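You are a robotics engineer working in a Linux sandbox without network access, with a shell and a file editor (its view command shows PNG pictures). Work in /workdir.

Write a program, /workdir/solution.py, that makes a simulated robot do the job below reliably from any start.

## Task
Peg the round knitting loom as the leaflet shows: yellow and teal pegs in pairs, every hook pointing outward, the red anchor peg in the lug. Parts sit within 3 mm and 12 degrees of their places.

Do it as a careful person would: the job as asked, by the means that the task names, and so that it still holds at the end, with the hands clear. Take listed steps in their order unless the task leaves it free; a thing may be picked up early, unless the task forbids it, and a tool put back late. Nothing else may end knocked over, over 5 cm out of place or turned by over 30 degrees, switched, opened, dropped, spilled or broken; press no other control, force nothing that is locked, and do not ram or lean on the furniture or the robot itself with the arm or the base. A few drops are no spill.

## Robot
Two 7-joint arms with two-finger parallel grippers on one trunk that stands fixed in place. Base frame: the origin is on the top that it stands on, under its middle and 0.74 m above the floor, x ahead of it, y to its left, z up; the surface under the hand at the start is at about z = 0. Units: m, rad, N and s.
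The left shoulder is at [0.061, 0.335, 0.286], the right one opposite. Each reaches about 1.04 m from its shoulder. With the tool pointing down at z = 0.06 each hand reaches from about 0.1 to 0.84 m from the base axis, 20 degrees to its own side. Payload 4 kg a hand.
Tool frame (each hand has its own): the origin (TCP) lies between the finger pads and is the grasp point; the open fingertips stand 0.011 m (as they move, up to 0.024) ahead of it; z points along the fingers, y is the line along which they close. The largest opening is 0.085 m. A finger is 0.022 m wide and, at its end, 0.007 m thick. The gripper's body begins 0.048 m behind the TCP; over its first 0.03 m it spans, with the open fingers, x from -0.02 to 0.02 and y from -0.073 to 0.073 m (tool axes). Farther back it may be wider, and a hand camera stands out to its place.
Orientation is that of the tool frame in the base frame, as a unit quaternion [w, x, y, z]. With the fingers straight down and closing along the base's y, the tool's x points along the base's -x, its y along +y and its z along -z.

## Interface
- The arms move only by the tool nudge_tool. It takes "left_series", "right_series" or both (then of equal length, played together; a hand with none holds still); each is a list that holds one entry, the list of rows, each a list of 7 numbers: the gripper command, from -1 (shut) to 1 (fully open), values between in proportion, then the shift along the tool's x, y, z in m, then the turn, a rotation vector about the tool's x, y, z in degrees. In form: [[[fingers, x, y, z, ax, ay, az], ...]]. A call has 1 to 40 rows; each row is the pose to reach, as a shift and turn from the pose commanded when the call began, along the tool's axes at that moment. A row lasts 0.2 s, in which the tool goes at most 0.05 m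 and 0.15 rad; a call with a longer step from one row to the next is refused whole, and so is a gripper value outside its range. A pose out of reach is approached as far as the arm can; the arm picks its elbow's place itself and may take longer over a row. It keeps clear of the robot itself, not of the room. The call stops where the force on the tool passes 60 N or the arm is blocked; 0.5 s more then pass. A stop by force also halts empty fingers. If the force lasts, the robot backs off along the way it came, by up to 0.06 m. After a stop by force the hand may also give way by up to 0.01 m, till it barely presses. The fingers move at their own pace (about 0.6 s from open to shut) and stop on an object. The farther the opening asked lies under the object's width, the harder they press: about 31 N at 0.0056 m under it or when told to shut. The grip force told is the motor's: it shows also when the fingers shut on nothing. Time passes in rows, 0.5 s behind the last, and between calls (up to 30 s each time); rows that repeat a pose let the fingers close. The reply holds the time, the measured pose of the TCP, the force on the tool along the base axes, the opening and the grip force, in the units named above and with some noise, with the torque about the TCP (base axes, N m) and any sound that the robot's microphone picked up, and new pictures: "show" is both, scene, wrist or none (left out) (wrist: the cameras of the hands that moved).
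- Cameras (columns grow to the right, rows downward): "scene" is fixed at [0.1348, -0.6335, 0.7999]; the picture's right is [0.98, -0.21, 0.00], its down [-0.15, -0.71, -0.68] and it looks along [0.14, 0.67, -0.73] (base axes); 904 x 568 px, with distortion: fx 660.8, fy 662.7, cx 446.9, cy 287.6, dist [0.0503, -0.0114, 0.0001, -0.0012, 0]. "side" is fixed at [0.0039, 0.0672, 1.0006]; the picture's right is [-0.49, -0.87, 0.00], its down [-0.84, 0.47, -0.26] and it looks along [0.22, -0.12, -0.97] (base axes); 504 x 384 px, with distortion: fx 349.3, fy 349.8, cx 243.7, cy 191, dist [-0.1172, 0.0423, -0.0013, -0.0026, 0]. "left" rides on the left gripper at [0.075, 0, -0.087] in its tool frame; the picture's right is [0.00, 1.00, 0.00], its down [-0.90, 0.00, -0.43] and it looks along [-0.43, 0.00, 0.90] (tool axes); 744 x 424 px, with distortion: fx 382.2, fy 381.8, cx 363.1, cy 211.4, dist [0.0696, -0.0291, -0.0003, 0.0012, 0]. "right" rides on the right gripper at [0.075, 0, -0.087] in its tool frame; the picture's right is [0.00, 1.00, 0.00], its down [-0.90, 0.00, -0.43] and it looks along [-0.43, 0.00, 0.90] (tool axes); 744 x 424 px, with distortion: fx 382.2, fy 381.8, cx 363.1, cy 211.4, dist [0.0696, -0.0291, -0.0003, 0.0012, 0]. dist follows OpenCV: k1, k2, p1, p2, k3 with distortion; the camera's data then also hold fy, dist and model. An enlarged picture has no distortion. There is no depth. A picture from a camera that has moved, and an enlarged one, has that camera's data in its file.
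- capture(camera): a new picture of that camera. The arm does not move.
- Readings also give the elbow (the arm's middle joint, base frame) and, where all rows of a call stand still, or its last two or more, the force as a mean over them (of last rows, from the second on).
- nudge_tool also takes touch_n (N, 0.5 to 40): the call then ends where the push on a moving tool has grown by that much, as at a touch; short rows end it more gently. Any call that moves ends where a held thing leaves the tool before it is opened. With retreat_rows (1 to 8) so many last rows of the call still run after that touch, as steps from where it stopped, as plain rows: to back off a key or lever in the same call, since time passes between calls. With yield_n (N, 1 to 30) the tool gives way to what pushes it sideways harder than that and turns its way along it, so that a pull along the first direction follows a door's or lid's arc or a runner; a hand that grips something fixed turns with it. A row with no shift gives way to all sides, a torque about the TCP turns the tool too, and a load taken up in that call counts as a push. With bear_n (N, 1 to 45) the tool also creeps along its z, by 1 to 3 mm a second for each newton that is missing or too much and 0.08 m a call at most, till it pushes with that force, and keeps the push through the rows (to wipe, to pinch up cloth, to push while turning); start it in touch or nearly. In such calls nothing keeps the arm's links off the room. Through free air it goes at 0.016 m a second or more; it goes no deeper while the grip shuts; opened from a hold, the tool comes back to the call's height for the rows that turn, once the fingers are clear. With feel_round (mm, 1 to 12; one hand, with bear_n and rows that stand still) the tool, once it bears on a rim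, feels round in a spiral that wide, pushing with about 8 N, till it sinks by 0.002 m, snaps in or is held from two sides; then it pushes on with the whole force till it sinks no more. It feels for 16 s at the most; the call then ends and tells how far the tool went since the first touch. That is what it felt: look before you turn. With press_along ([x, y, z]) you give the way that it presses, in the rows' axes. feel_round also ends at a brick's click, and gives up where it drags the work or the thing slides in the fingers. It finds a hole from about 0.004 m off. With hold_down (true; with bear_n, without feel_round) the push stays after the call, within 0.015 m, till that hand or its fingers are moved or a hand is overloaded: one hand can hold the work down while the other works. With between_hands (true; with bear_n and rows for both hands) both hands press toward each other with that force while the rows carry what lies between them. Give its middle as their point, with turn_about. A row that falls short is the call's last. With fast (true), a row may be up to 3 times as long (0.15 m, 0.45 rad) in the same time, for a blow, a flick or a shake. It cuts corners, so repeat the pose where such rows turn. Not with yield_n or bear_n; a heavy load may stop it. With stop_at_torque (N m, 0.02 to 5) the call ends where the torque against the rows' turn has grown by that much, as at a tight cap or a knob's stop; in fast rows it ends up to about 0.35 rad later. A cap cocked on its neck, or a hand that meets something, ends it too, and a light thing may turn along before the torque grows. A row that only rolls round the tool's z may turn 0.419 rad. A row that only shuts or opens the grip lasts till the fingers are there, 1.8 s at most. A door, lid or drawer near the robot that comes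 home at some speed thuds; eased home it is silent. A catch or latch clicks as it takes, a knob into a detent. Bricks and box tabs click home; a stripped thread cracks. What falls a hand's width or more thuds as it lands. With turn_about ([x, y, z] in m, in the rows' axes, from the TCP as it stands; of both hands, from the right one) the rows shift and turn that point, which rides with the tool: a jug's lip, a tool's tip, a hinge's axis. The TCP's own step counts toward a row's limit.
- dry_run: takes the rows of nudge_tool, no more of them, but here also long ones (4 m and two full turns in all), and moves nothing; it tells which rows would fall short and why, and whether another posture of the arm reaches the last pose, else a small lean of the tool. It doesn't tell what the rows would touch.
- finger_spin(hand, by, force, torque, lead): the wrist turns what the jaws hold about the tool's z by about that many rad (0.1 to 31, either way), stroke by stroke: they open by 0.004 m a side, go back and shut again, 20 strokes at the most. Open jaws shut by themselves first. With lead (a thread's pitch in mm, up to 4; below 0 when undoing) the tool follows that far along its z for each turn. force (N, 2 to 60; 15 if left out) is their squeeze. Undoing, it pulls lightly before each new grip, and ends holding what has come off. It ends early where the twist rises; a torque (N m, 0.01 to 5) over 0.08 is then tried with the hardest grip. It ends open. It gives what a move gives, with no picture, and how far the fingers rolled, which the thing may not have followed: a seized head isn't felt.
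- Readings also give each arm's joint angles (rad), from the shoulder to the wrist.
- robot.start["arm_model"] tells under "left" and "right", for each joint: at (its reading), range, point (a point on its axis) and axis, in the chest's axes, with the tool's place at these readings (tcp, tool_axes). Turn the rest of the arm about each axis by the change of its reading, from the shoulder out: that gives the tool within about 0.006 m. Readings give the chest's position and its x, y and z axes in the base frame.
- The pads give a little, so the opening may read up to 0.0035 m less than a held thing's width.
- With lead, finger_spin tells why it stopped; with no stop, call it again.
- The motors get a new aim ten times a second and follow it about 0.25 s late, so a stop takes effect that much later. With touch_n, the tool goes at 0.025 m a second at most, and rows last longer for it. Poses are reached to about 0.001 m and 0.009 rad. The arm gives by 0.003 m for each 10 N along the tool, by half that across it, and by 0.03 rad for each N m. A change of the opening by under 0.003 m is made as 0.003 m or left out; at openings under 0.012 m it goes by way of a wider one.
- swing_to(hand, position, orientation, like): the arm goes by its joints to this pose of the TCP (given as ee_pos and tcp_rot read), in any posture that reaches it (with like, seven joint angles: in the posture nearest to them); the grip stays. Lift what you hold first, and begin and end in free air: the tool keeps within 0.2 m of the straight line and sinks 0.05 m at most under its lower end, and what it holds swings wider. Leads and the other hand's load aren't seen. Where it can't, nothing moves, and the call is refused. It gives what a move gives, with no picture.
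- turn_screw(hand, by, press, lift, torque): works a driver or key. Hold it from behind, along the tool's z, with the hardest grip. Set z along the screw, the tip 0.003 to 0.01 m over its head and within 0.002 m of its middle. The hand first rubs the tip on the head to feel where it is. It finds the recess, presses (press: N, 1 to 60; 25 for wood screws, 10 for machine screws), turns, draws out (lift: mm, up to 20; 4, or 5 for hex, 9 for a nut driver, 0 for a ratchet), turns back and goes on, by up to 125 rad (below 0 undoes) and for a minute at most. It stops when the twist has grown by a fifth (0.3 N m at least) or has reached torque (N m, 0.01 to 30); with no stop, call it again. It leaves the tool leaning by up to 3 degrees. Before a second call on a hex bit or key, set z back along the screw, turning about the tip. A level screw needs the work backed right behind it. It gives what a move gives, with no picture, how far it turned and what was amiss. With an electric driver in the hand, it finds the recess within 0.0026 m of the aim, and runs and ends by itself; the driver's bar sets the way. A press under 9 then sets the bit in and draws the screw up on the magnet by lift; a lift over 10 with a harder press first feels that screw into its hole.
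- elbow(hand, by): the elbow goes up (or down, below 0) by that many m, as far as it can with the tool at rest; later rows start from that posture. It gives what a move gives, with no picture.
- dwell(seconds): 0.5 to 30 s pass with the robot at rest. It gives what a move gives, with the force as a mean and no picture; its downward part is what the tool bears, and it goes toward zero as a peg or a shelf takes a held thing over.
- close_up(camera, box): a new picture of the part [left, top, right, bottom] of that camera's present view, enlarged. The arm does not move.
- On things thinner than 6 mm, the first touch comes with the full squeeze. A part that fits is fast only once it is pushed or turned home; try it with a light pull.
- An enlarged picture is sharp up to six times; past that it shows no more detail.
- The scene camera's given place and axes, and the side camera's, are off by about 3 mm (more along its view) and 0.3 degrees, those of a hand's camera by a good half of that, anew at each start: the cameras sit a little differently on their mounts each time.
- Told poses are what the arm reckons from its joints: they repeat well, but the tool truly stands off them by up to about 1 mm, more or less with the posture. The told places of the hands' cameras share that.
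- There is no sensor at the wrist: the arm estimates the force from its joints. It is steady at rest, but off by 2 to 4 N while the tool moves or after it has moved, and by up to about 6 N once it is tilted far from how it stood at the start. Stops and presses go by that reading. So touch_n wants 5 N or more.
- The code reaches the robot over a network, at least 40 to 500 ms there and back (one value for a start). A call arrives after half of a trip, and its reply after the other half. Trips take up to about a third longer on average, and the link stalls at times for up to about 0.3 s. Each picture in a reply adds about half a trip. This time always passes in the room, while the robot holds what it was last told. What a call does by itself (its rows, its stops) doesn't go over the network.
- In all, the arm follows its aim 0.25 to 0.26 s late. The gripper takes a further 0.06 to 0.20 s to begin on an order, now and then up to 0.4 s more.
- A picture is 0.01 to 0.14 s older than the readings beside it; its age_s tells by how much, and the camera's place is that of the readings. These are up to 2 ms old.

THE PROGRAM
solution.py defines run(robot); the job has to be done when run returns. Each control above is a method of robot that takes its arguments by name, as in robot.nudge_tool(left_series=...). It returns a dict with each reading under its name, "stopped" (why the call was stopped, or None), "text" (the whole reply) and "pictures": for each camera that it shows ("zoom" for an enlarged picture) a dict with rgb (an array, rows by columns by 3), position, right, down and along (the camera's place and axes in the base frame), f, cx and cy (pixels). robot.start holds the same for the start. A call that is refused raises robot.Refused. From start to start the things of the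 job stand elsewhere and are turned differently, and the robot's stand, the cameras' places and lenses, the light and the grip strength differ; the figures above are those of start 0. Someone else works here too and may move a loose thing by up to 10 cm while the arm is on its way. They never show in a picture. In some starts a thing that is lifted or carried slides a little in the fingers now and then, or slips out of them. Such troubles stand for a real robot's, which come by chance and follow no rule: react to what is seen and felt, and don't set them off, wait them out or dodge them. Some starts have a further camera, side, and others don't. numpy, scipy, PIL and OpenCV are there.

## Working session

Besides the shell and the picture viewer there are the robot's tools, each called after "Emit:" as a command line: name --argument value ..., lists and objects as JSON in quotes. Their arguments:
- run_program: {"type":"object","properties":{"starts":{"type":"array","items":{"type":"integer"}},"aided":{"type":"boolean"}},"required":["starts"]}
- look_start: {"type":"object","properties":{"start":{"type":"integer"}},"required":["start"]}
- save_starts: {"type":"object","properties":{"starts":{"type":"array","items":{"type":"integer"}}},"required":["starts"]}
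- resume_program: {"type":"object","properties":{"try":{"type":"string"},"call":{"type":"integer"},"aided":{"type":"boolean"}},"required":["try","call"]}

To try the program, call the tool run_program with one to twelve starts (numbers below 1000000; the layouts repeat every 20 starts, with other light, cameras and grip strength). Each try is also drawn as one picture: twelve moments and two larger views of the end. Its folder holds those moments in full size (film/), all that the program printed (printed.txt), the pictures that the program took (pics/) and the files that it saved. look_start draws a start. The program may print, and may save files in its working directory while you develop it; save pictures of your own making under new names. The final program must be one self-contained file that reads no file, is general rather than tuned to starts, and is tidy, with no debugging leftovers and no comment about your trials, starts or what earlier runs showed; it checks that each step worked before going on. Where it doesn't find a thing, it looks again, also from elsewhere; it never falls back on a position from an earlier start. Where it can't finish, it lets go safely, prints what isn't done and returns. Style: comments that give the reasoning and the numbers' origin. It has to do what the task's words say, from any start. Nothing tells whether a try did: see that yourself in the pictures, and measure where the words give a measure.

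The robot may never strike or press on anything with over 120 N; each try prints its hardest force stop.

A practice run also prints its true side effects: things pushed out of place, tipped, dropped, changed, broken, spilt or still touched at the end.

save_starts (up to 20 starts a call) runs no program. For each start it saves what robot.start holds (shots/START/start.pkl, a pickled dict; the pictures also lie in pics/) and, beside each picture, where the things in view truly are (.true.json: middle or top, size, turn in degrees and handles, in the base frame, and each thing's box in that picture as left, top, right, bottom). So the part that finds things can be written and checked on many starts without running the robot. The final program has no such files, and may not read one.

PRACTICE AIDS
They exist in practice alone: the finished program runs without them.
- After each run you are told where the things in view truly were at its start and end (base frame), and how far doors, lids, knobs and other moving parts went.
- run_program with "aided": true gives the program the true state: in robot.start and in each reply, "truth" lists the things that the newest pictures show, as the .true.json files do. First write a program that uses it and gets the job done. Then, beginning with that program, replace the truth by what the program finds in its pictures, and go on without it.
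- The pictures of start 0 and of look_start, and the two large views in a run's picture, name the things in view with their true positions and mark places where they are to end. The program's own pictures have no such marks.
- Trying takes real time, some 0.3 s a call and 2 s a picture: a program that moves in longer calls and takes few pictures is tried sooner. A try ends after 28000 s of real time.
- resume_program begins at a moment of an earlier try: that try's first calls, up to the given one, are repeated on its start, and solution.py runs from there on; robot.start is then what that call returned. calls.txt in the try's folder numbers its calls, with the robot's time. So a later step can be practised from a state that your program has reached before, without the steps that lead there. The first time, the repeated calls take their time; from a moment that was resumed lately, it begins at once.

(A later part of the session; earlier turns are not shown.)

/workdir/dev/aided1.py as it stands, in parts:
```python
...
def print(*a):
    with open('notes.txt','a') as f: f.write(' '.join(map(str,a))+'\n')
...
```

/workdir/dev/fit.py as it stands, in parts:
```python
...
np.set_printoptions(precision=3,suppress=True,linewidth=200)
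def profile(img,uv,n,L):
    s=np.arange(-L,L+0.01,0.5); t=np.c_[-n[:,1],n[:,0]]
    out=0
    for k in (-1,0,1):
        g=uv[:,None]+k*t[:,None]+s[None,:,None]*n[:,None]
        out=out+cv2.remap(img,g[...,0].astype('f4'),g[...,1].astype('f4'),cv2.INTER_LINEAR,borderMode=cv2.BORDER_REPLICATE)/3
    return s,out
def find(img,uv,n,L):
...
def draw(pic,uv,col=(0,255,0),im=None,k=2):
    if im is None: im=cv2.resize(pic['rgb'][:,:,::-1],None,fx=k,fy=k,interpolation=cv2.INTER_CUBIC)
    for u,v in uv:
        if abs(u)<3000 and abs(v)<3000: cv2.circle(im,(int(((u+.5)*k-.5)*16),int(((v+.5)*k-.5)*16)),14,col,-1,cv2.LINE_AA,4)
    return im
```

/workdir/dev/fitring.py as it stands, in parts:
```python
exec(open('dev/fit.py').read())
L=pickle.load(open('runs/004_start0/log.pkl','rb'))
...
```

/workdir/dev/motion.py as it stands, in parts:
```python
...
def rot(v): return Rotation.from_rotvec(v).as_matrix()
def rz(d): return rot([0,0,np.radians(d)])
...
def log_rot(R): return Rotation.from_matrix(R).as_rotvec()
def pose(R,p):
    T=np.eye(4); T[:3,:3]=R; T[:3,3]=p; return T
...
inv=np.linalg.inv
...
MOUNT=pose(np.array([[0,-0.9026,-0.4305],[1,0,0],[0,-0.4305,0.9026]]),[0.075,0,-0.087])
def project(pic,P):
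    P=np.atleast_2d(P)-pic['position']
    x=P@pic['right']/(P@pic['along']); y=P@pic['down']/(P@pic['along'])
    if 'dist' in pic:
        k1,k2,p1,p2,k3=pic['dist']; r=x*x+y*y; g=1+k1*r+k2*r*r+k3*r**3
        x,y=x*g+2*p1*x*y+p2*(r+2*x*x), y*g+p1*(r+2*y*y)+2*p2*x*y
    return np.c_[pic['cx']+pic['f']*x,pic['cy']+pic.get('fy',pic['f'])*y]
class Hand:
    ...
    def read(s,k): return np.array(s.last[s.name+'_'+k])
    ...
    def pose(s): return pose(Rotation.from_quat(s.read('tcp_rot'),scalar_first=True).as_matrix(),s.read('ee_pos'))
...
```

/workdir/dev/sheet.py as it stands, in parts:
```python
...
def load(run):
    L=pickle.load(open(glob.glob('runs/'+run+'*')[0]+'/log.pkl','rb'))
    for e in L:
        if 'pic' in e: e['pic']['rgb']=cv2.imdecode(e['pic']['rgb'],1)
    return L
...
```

View /workdir/pics/a.jpg

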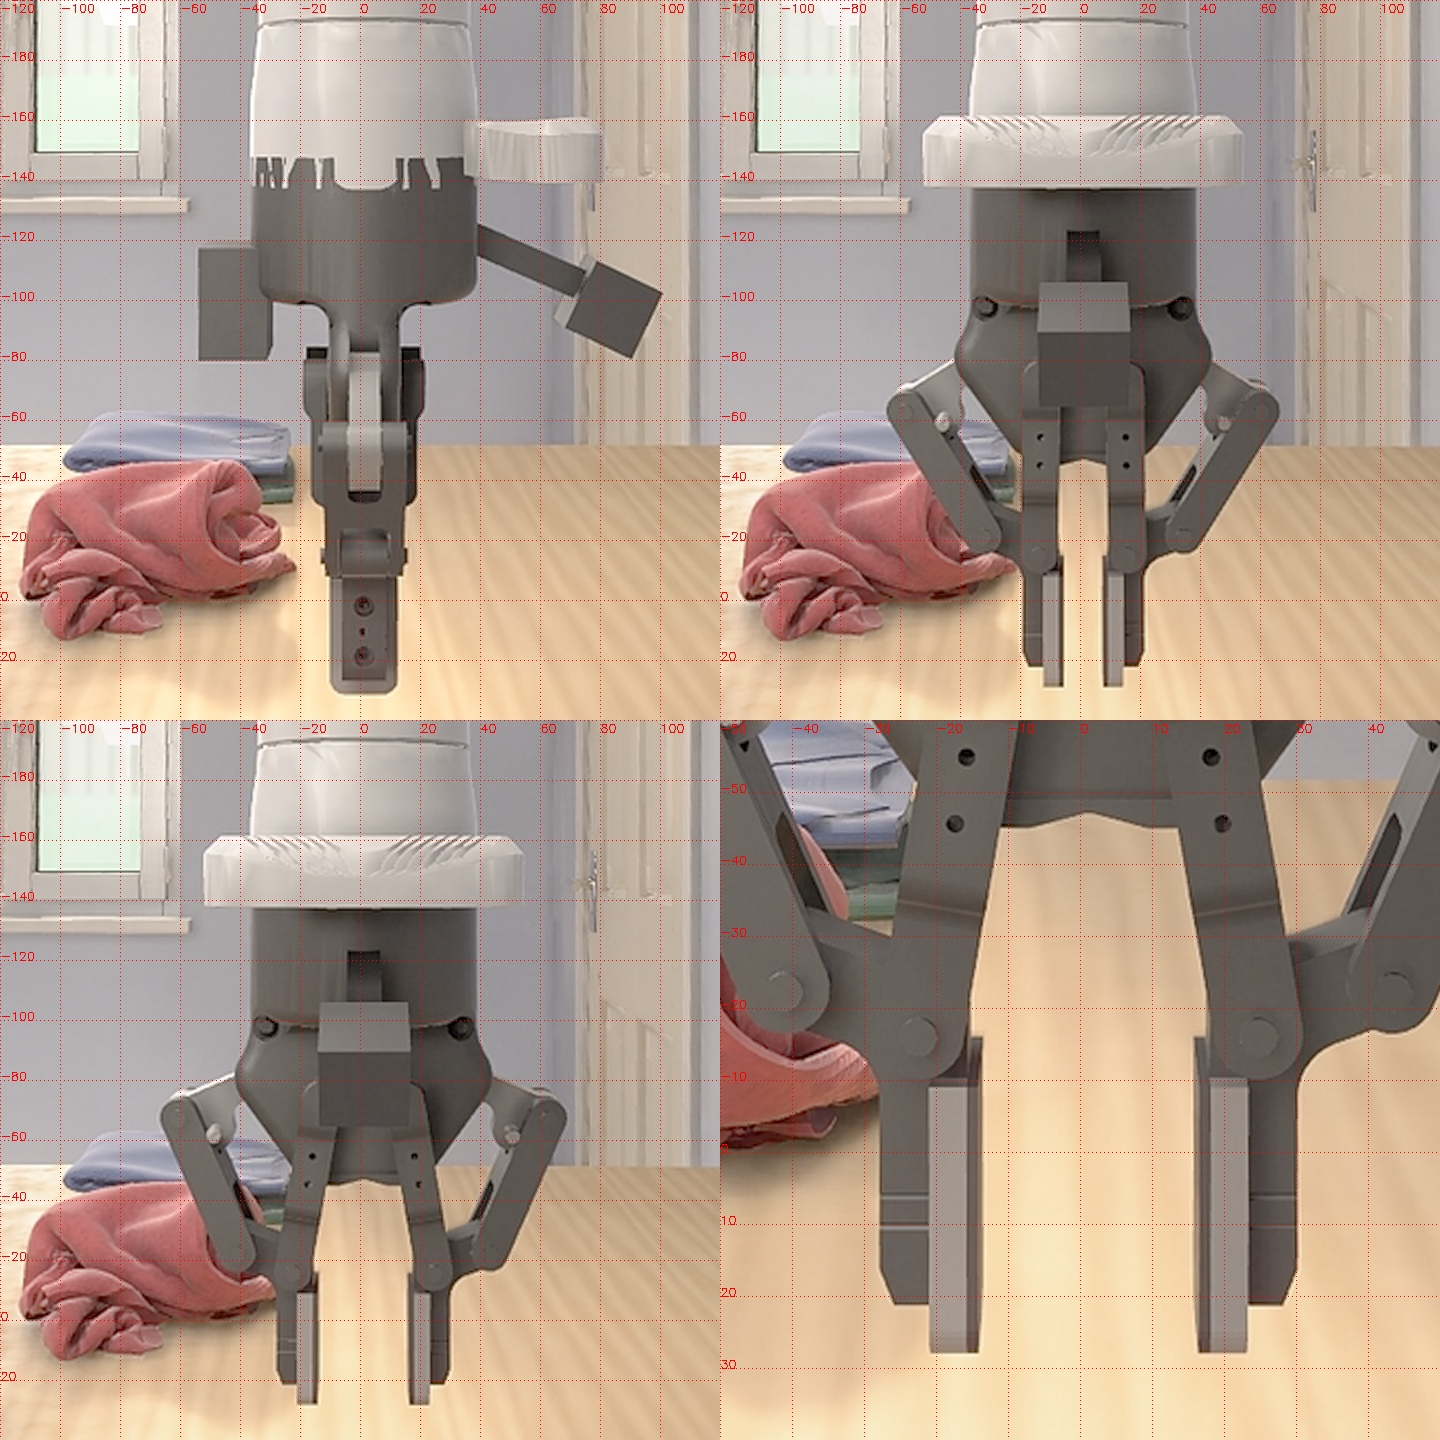

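```bash
cd /workdir; python3 - <<'EOF'
exec(open('dev/motion.py').read()); import sys; sys.path.insert(0,'dev'); from sheet import load
np.set_printoptions(precision=2,suppress=True,linewidth=200)
for run in ('007_start1','007_start3','007_start8'):
    L=load(run)
    for n in ('left','right'):
        D=[]
        for e in L:
            if e['hand']==n:
                p=e['pic']; C=pose(Rotation.from_matrix(np.c_[p['right'],p['down'],p['along']]).as_matrix(),p['position'])
                M=inv(e['pose'])@C; D.append(np.r_[M[:3,3]*1e3,np.degrees(log_rot(M[:3,:3]@MOUNT[:3,:3].T))])
        D=np.array(D); print(run,n,D.mean(0),D.std(0))
print(D[:12])
print([(e['pic']['f'],e['pic']['cx'],e['pic']['cy'],e['pic']['rgb'].shape) for e in L[:4]])
EOF
cat > dev/sil.py <<'EOF'
exec(open('dev/motion.py').read()); import sys; sys.path.insert(0,'dev'); from sheet import load,sheet
from scipy.optimize import least_squares
from scipy.ndimage import gaussian_filter1d
from scipy.spatial import ConvexHull
np.set_printoptions(precision=2,suppress=True,linewidth=200)
src=open('dev/fit.py').read(); exec(src[src.index('def profile'):])
def layer(xy,z): return np.c_[xy,np.full(len(xy),z)]
def rect(a,b): return np.array([[a,b],[-a,b],[-a,-b],[a,-b]])
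def circ(r,n=32): t=np.arange(n)*2*np.pi/n; return r*np.c_[np.cos(t),np.sin(t)]
def tenon(g): return np.vstack([layer(rect(g['tx']-g['ct'],g['ty']-g['ct']),0),layer(rect(g['tx'],g['ty']),g['ch']),layer(rect(g['tx'],g['ty']),15)])
def peg(g):
    h=np.array([[g['x0'],0.6],[g['x0']-.7,g['y0']],[g['x1']+.7,g['y1']-.2],[g['x1']-.7,g['y1']],[g['x2']+.5,g['y2']],[g['x2']-.9,g['y2']-.7],[g['x3'],0.8]]); h=np.vstack([h,h*[1,-1]])
    return [tenon(g),np.vstack([layer(circ(g['r']),14),layer(circ(g['r']),g['zh']+1)]),np.vstack([layer(h,g['zh']),layer(h,58-g['b']),layer(h*(1-g['b']/6.5),58)])]
def anchor(g):
    return [tenon(g),np.vstack([layer(circ(g['r']),14),layer(circ(g['r']),g['z1']+1)]),np.vstack([layer(circ(g['r']),g['z1']),layer(circ(g['R']),g['z2']),layer(circ(g['R']),g['z3']),layer(circ(g['r4']),42)])]
def contour(pieces,T,pic,floor=-1):
    V=np.vstack(pieces)*1e-3@T[:3,:3].T+T[:3,3]; uv=project(pic,V); o=0; hulls=[]; S=[]
    for k,p in enumerate(pieces):
        h=ConvexHull(uv[o:o+len(p)]); hulls.append(h); idx=h.vertices+o; o+=len(p)
        for i,j in zip(idx,np.roll(idx,-1)):
            d=uv[j]-uv[i]; l=np.linalg.norm(d); n=max(1,int(l/4))
            for t in (np.arange(n)+.5)/n: S.append((i,j,t,d[1]/l,-d[0]/l,k))
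    S=np.array(S); i,j=S[:,:2].astype(int).T; t=S[:,2:3]; p=uv[i]*(1-t)+uv[j]*t; ok=(V[i]*(1-t)+V[j]*t)[:,2]>floor
    for k,h in enumerate(hulls): ok&=(S[:,5]==k)|((p@h.equations[:,:2].T+h.equations[:,2]).max(1)>1.5)
    ok&=(p[:,0]>5)&(p[:,0]<739)&(p[:,1]>5)&(p[:,1]<418)
    return i[ok],j[ok],t[ok],S[ok,3:5],p[ok]
def fit(model,g,free,items,rngs,sig=(3,3,3,.02,.02,.1)):
    # items: list of (pic,T0,floor,rowmax)
    X=np.zeros((len(items),6)); x=np.r_[[g[k] for k in free],X.ravel()]; g0=x[:len(free)].copy(); nf=len(free)
    def TT(T0,v): return pose(rot(v[3:]*0.02)@T0[:3,:3],T0[:3,3]+v[:3]*1e-3)
    for it,r in enumerate(rngs):
        G=dict(g,**dict(zip(free,x))); P=model(G); obs=[]
        for m,(pic,T0,floor,rowmax) in enumerate(items):
            T=TT(T0,x[nf+6*m:nf+6*m+6]); i,j,t,n,p=contour(P,T,pic,floor)
            sc=pic['f']/np.linalg.norm(T[:3,3]-pic['position'])*1e-3
            d,b=find(pic['rgb'].astype('f4'),p,n,max(2,round(r*sc))); ok=(b>2)&(p[:,1]<rowmax)
            obs.append((i[ok],j[ok],t[ok],n[ok],p[ok]+n[ok]*d[ok,None],sc))
        def res(x):
            V=np.vstack(model(dict(g,**dict(zip(free,x)))))*1e-3; R=[(x[:nf]-g0)/(1 if it>2 else 0.01)]
            for m,((pic,T0,_,_),(i,j,t,n,o,sc)) in enumerate(zip(items,obs)):
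                v=x[nf+6*m:nf+6*m+6]; T=TT(T0,v)
                R+=[((project(pic,(V[i]*(1-t)+V[j]*t)@T[:3,:3].T+T[:3,3])-o)*n).sum(1)/sc/0.1,v/np.array(sig)*[1,1,1,.02,.02,.02]*5]
            return np.concatenate(R)
        s=least_squares(res,x,loss='soft_l1',max_nfev=10); x=s.x
    G=dict(g,**dict(zip(free,x.round(2).tolist()))); print(np.median(abs(s.fun))*0.1,G); print(x[nf:].reshape(-1,6).T)
    return G,[TT(items[m][1],x[nf+6*m:nf+6*m+6]) for m in range(len(items))]
EOF
cat > dev/fitpeg.py <<'EOF'
exec(open('dev/sil.py').read())
g=dict(tx=2.85,ty=4.55,ct=1.1,ch=1.0,r=6.0,zh=53,b=0.7,x0=12,y0=1.5,x1=2.5,y1=6.5,x2=-3.3,y2=6.1,x3=-6.9)
L=pickle.load(open('runs/004_start0/log.pkl','rb')); M=pickle.load(open('runs/003_start0/log.pkl','rb')); N=pickle.load(open('runs/002_start0/log.pkl','rb'))
def Z(D,k,cal=True):
    p=dict(D[k]['pictures']['zoom'])
    if cal:
        C=np.c_[p['right'],p['down'],p['along']]; p['position']=p['position']+C@MOUNT[:3,:3].T@np.array([1.67,.5,-2.2])*1e-3+[0.0005,-0.0007,0]
    return p
items=[]
for k in ('peg0','peg1','peg2','headtop','peg3'):
    for y in (-0.205,-0.25):
        if k=='headtop' and y>-0.21: continue
        items.append((Z(L,k),pose(rz(180),[0.312,y,0.013]),0.0285,999))
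items.append((Z(N,'pegsz'),pose(rz(180),[0.242,-0.205,0.013]),0.0285,999))
items.append((Z(M,'abovez'),pose(rz(180),[0.312,-0.25,0.013]),0.0285,999))
items.append((Z(M,'sidez',0),pose(rz(180),[0.312,-0.205,0.013]),0.0285,999))
items.append((Z(M,'sidez',0),pose(rz(180),[0.400,-0.1,0.114]),0,165))
items.append((Z(M,'sidez2',0),pose(rz(270),[0.400,-0.1,0.114]),0,188))
items.append((Z(M,'heldz'),pose(rz(180),[0.400,-0.1,0.114]),0,185))
items.append((Z(M,'heldz6'),pose(rz(180),[0.400,-0.1,0.114]),0,999))
G,Ts=fit(peg,g,list(g),items,[2.5,1.5,1,.6,.5,.4,.3],sig=(2,2,2,.005,.005,.02))
ga=dict(tx=G['tx'],ty=G['ty'],ct=G['ct'],ch=G['ch'],r=6,z1=33,z2=35.5,z3=39.5,R=9.5,r4=7.5)
ia=[(Z(L,'anch%d'%i),pose(rz(86+90),[0.443,-0.259,0.009]),0,999) for i in range(4)]+[(Z(M,'sidez',0),pose(rz(176),[0.443,-0.259,0.009]),0,999)]
Ga,Ta=fit(anchor,ga,['tx','ty','r','z1','z2','z3','R','r4'],ia,[2.5,1.5,1,.6,.5,.4,.3],sig=(2,2,2,.005,.005,.02))
ims=[]
for mod,GG,it,T in [(peg,G,items[i],Ts[i]) for i in (2,6,11,12,13,15)]+[(anchor,Ga,ia[i],Ta[i]) for i in (0,4)]:
    p=contour(mod(GG),T,it[0],it[2])[4]; im=draw(it[0],p,k=2); c=np.clip((p.mean(0)*2).astype(int),[220,300],[1268,546]); ims.append(im[c[1]-300:c[1]+300,c[0]-220:c[0]+220])
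cv2.imwrite('pics/a.jpg',np.vstack([np.hstack(ims[:4]),np.hstack(ims[4:])]))
EOF
time python3 dev/fitpeg.py
```

```text
007_start1 left [ 74.74   0.21 -87.58   0.01   0.05   0.07] [0.44 0.29 0.27 0.06 0.07 0.05]
007_start1 right [ 74.62  -0.3  -87.16   0.01   0.05   0.07] [0.57 0.44 0.31 0.05 0.07 0.06]
007_start3 left [ 75.     0.23 -87.62  -0.02   0.06   0.03] [0.23 0.33 0.19 0.07 0.08 0.04]
007_start3 right [ 74.79   0.32 -87.2   -0.02   0.07   0.03] [0.43 0.51 0.22 0.06 0.09 0.05]
007_start8 left [ 74.95   0.23 -87.64  -0.03  -0.01  -0.01] [0.4  0.44 0.36 0.06 0.06 0.05]
007_start8 right [ 74.49   0.27 -87.14  -0.01  -0.01  -0.  ] [0.55 0.6  0.38 0.06 0.07 0.05]
[[ 74.05   0.54 -87.79   0.07  -0.06  -0.04]
 [ 73.6    0.15 -87.58  -0.04   0.01  -0.03]
 [ 74.12  -0.24 -87.43   0.06  -0.09   0.1 ]
 [ 75.07   0.85 -87.33  -0.02  -0.06  -0.1 ]
 [ 74.24   0.45 -86.51   0.06  -0.06  -0.05]
 [ 74.39   0.75 -87.13   0.05  -0.03  -0.05]
 [ 74.29   0.31 -86.76   0.08  -0.08  -0.06]
 [ 74.25   0.47 -87.03   0.01  -0.1    0.05]
 [ 74.1    0.54 -86.77   0.06   0.08   0.07]
 [ 74.14   0.44 -86.96   0.08  -0.02   0.08]
 [ 75.22  -1.01 -87.67   0.03   0.14  -0.13]
 [ 75.66  -1.05 -87.64   0.02   0.04  -0.02]]
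[(382.2, 363.1, 211.4, (424, 744, 3)), (382.2, 363.1, 211.4, (424, 744, 3)), (501.2, 373.6, 212.6, (423, 744, 3)), (501.3, 373.7, 213.0, (423, 744, 3))]
0.04290626948854788 {'tx': 2.84, 'ty': 4.59, 'ct': 1.33, 'ch': 1.25, 'r': 6.01, 'zh': 52.83, 'b': 0.58, 'x0': 11.8, 'y0': 1.54, 'x1': 2.65, 'y1': 6.75, 'x2': -3.33, 'y2': 6.31, 'x3': -7.28}
[[ 0.44  0.29 -0.1   0.81  0.09  0.27  0.21 -1.07  1.34 -0.71  3.04 -0.3   0.52  0.76  1.74  1.82]
 [ 0.94 -0.2   0.01 -0.1   0.46 -0.37 -0.37  1.38 -0.99  1.63 -0.21 -0.15  0.43 -0.11 -0.07 -0.19]
 [-0.23 -0.31  0.09  0.86 -1.06  0.76  0.21  0.18  1.42 -1.29  2.6  -1.38 -1.05 -1.08  1.    1.32]
 [-0.01 -0.02 -0.42 -0.32 -0.04 -0.15 -0.15 -0.04 -0.39 -0.04 -0.05  0.01  0.01  0.01 -0.01 -0.  ]
 [ 0.01  0.14 -0.03 -0.04  0.01 -0.06 -0.18  0.03  0.04 -0.05  0.04  0.04  0.01  0.   -0.01  0.05]
 [ 0.47 -0.07  0.13 -0.06  0.25 -0.2  -0.2   0.08 -0.38 -0.44  0.02  0.05  0.06  0.   -0.02 -0.01]]
0.02335797995721595 {'tx': 2.81, 'ty': 4.56, 'ct': 1.33, 'ch': 1.25, 'r': 5.98, 'z1': 32.89, 'z2': 36.26, 'z3': 40.33, 'R': 9.55, 'r4': 7.99}
[[ 0.31  0.51  0.9   0.25  1.07]
 [-0.33  0.13  0.68  1.09 -0.45]
 [ 0.95  0.91  0.51  0.51 -1.95]
 [-0.01 -0.03 -0.01  0.03  0.  ]
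 [ 0.09 -0.   -0.05 -0.02  0.01]
 [-0.03 -0.    0.08 -0.04  0.04]]
real	0m7.142s
user	0m11.986s
sys	0m0.135s
```

View /workdir/pics/a.jpg

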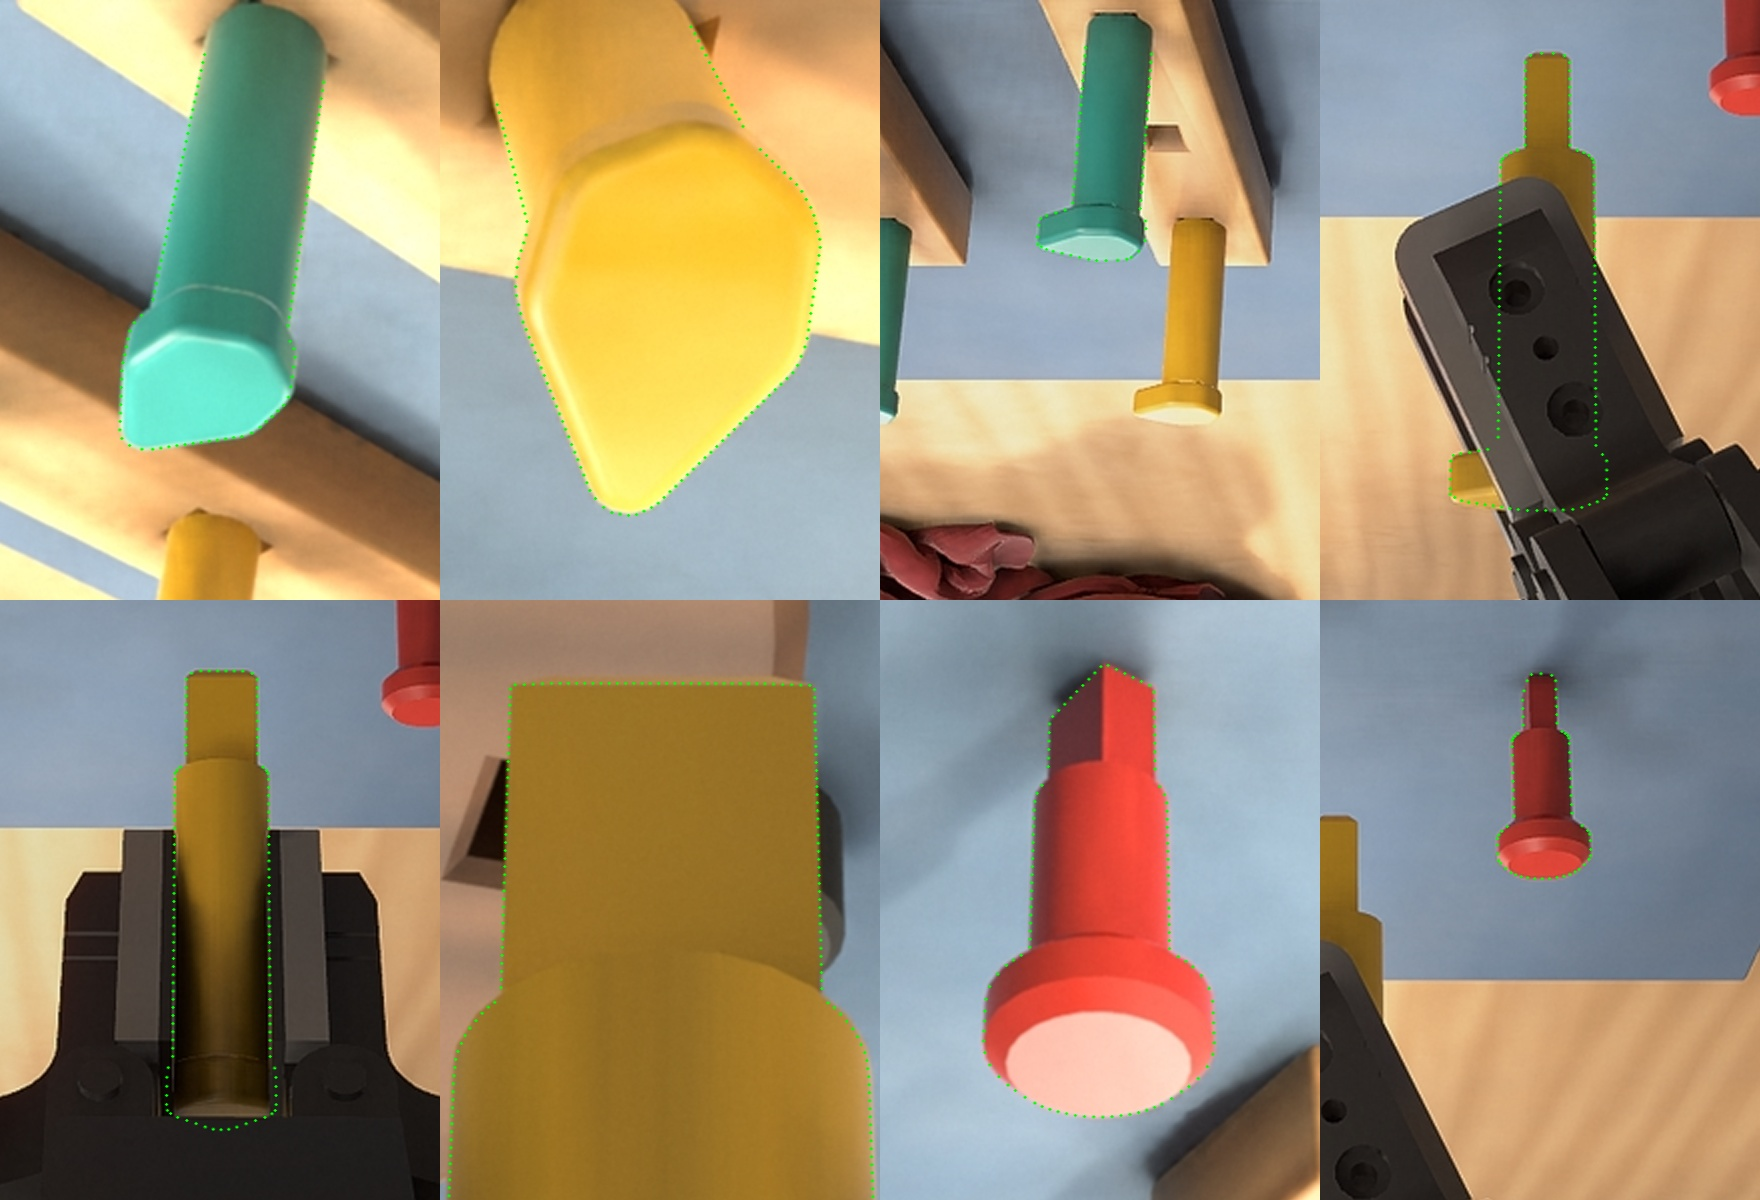

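```bash
cd /workdir; ls -la . dev runs; cat dev/motion.py
```

```text
.:
total 36
drwxr-xr-x  7 agent agent 4096 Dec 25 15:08 .
drwxr-xr-x 22 root  root  4096 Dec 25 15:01 ..
drwxr-xr-x  2 agent agent 4096 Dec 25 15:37 dev
drwxr-xr-x  2 agent agent 4096 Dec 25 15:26 pics
drwxr-xr-x 17 agent agent 4096 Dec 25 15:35 runs
drwxr-xr-x 22 agent agent 4096 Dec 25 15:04 shots
-rw-r--r--  1 agent agent 5710 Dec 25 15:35 solution.py
drwxr-xr-x  3 agent agent 4096 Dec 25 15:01 start0

dev:
total 60
drwxr-xr-x 2 agent agent 4096 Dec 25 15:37 .
drwxr-xr-x 7 agent agent 4096 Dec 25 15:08 ..
-rw-r--r-- 1 agent agent 9696 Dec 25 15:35 aided1.py
-rw-r--r-- 1 agent agent 4862 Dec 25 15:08 base.py
-rw-r--r-- 1 agent agent 1213 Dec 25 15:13 fit.py
-rw-r--r-- 1 agent agent 2035 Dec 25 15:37 fitpeg.py
-rw-r--r-- 1 agent agent 3224 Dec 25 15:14 fitring.py
-rw-r--r-- 1 agent agent 5113 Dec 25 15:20 motion.py
-rw-r--r-- 1 agent agent  931 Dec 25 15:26 sheet.py
-rw-r--r-- 1 agent agent  455 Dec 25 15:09 show.py
-rw-r--r-- 1 agent agent 3463 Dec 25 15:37 sil.py

runs:
total 68
drwxr-xr-x 17 agent agent 4096 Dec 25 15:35 .
drwxr-xr-x  7 agent agent 4096 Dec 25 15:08 ..
drwxr-xr-x  4 agent agent 4096 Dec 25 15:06 002_start0
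drwxr-xr-x  4 agent agent 4096 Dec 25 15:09 003_start0
drwxr-xr-x  4 agent agent 4096 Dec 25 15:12 004_start0
drwxr-xr-x  4 agent agent 4096 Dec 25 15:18 005_start0
drwxr-xr-x  4 agent agent 4096 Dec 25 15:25 006_start1
drwxr-xr-x  4 agent agent 4096 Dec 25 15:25 006_start6
drwxr-xr-x  4 agent agent 4096 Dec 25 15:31 007_start1
drwxr-xr-x  4 agent agent 4096 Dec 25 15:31 007_start2
drwxr-xr-x  4 agent agent 4096 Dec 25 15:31 007_start3
drwxr-xr-x  4 agent agent 4096 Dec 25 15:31 007_start4
drwxr-xr-x  4 agent agent 4096 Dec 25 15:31 007_start5
drwxr-xr-x  4 agent agent 4096 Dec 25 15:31 007_start7
drwxr-xr-x  4 agent agent 4096 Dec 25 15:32 007_start8
drwxr-xr-x  4 agent agent 4096 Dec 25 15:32 007_start9
drwxr-xr-x  4 agent agent 4096 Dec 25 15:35 008_start0
import numpy as np, cv2, pickle, time
from scipy.spatial.transform import Rotation
from scipy.optimize import linear_sum_assignment
MM=1e-3
UP=np.array([0,0,1.])
def rot(v): return Rotation.from_rotvec(v).as_matrix()
def rz(d): return rot([0,0,np.radians(d)])
def ry(d): return rot([0,np.radians(d),0])
def log_rot(R): return Rotation.from_matrix(R).as_rotvec()
def pose(R,p):
    T=np.eye(4); T[:3,:3]=R; T[:3,3]=p; return T
def moved(T,d): return pose(T[:3,:3],T[:3,3]+d)
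inv=np.linalg.inv
def down(az,lean): return rz(az)@ry(lean)@np.diag([1.,-1,-1])
MOUNT=pose(np.array([[0,-0.9026,-0.4305],[1,0,0],[0,-0.4305,0.9026]]),[0.075,0,-0.087])
def project(pic,P):
    P=np.atleast_2d(P)-pic['position']
    x=P@pic['right']/(P@pic['along']); y=P@pic['down']/(P@pic['along'])
    if 'dist' in pic:
        k1,k2,p1,p2,k3=pic['dist']; r=x*x+y*y; g=1+k1*r+k2*r*r+k3*r**3
        x,y=x*g+2*p1*x*y+p2*(r+2*x*x), y*g+p1*(r+2*y*y)+2*p2*x*y
    return np.c_[pic['cx']+pic['f']*x,pic['cy']+pic.get('fy',pic['f'])*y]
class Hand:
    def __init__(s,robot,name):
        s.robot,s.name=robot,name; st=robot.start; s.last=st; s.aim=s.pose; s.opening=0.085
        m=st['arm_model'][name]; C=np.array(st['chest axes']).T; c=np.array(st['chest position'])
        s.q0=np.array(m['at']); s.range=np.array(m['range']); s.points=np.array(m['point'])@C.T+c
        s.axes=np.array(m['axis'])@C.T; s.axes/=np.linalg.norm(s.axes,axis=1)[:,None]
        s.tool0=pose(Rotation.from_matrix(C@np.array(m['tool_axes']).T).as_matrix(),C@m['tcp']+c)
    def read(s,k): return np.array(s.last[s.name+'_'+k])
    @property
    def pose(s): return pose(Rotation.from_quat(s.read('tcp_rot'),scalar_first=True).as_matrix(),s.read('ee_pos'))
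    def fk(s,q):
        Rs=rot(s.axes*(q-s.q0)[:,None]); R=np.eye(3); t=np.zeros(3); P=[];A=[]
        for Ri,p,a in zip(Rs,s.points,s.axes):
            P.append(R@p+t); A.append(R@a); t=t+R@(p-Ri@p); R=R@Ri
        return pose(R,t)@s.tool0,np.array(P),np.array(A)
    def ik(s,T,q=None):
        fresh=q is None
        if fresh:
            w=T[:3,3]-0.31*T[:3,2]-s.points[0]
            q=np.array([np.arctan2(w[1],w[0])*s.axes[0,2],0.4,0,1.9,0,0.85,0])
            F=s.fk(q)[0]; x=F[:3,:3].T@T[:3,0]; q[6]=np.arctan2(x[1],x[0])*np.sign(s.fk(q)[2][6]@F[:3,2])
        for it in range(30):
            F,P,A=s.fk(q)
            e=np.r_[T[:3,3]-F[:3,3],0.3*log_rot(T[:3,:3]@F[:3,:3].T)]
            if np.linalg.norm(e)<1e-3:
                if fresh: q=(q+np.pi)%(2*np.pi)-np.pi
                return q
            J=np.vstack([np.cross(A,F[:3,3]-P).T,0.3*A.T]); J[:,2]=0
            d=J.T@np.linalg.solve(J@J.T+1e-4*np.eye(6),e); q=q+d*min(1,0.5/np.abs(d).max())
        return None
    def margin(s,path):
        q=None; m=9
        for T in path:
            q=s.ik(T,q)
            if q is None: return -1
            m=min(m,(np.minimum(q-s.range[:,0],s.range[:,1]-q)*[1,1,1,2,1,1,1]).min())
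        return m
    def after(s,reply,T):
        s.last=reply; off=inv(T)@s.pose
        short=np.linalg.norm(off[:3,3])>0.02 or np.linalg.norm(log_rot(off[:3,:3]))>0.03
        s.aim=s.pose if reply['stopped'] or short else T
        if reply['stopped'] or short: print('!!',s.name,reply['stopped'],np.round(off[:3,3]*1e3,1),reply['text'])
        return not(reply['stopped'] or short)
    def swing(s,T):
        q=s.ik(T)
        return s.after(s.robot.swing_to(hand=s.name,position=T[:3,3].tolist(),orientation=Rotation.from_matrix(T[:3,:3]).as_quat(scalar_first=True).tolist(),like=q.tolist()),T)
    def move(s,*path,opening=None,step=0.03,hold=1,**kw):
        if opening is not None: s.opening=opening
        g=float(np.clip(s.opening/0.0425-1,-1,1)); poses=[]; A=s.aim
        for B in path:
            d=B[:3,3]-A[:3,3]; w=log_rot(B[:3,:3]@A[:3,:3].T)
            n=int(max(1,np.ceil(np.linalg.norm(d)/step),np.ceil(np.linalg.norm(w)/0.14)))
            poses+=[pose(rot(w*k/n)@A[:3,:3],A[:3,3]+d*k/n) for k in range(1,n+1)]; A=B
        poses+=[A]*hold
        for i in range(0,len(poses),20):
            part=poses[i:i+20]; rel=[inv(s.aim)@T for T in part]
            rows=[[g,*T[:3,3].tolist(),*np.degrees(log_rot(T[:3,:3])).tolist()] for T in rel]
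            if not s.after(s.robot.nudge_tool(**{s.name+'_series':[rows]},**kw),part[-1]): return False
        return True
    def look(s,point=None,zoom=1,tag=''):
        if point is None: r=s.robot.capture(camera=s.name); pic=r['pictures'][s.name]
        else:
            C=s.pose@MOUNT; p0=s.robot.start['pictures'][s.name]
            u,v=project(dict(p0,position=C[:3,3],right=C[:3,0],down=C[:3,1],along=C[:3,2]),point)[0]
            H,W=p0['rgb'].shape[:2]; w,h=W/zoom/2,H/zoom/2; u=np.clip(u,w,W-w); v=np.clip(v,h,H-h)
            r=s.robot.close_up(camera=s.name,box=[float(x) for x in (u-w,v-h,u+w,v+h)]); pic=r['pictures']['zoom']
        if r.get('truth'): TRUTH[:]=r['truth']
        LOG.append(dict(tag=tag,hand=s.name,pic=dict(pic,rgb=cv2.imencode('.png',pic['rgb'])[1]),pose=s.pose,truth=r.get('truth'),width=s.read('grip_width'),clock=s.read('clock') if 0 else s.last['clock']))
        return pic
LOG=[];TRUTH=[]
```

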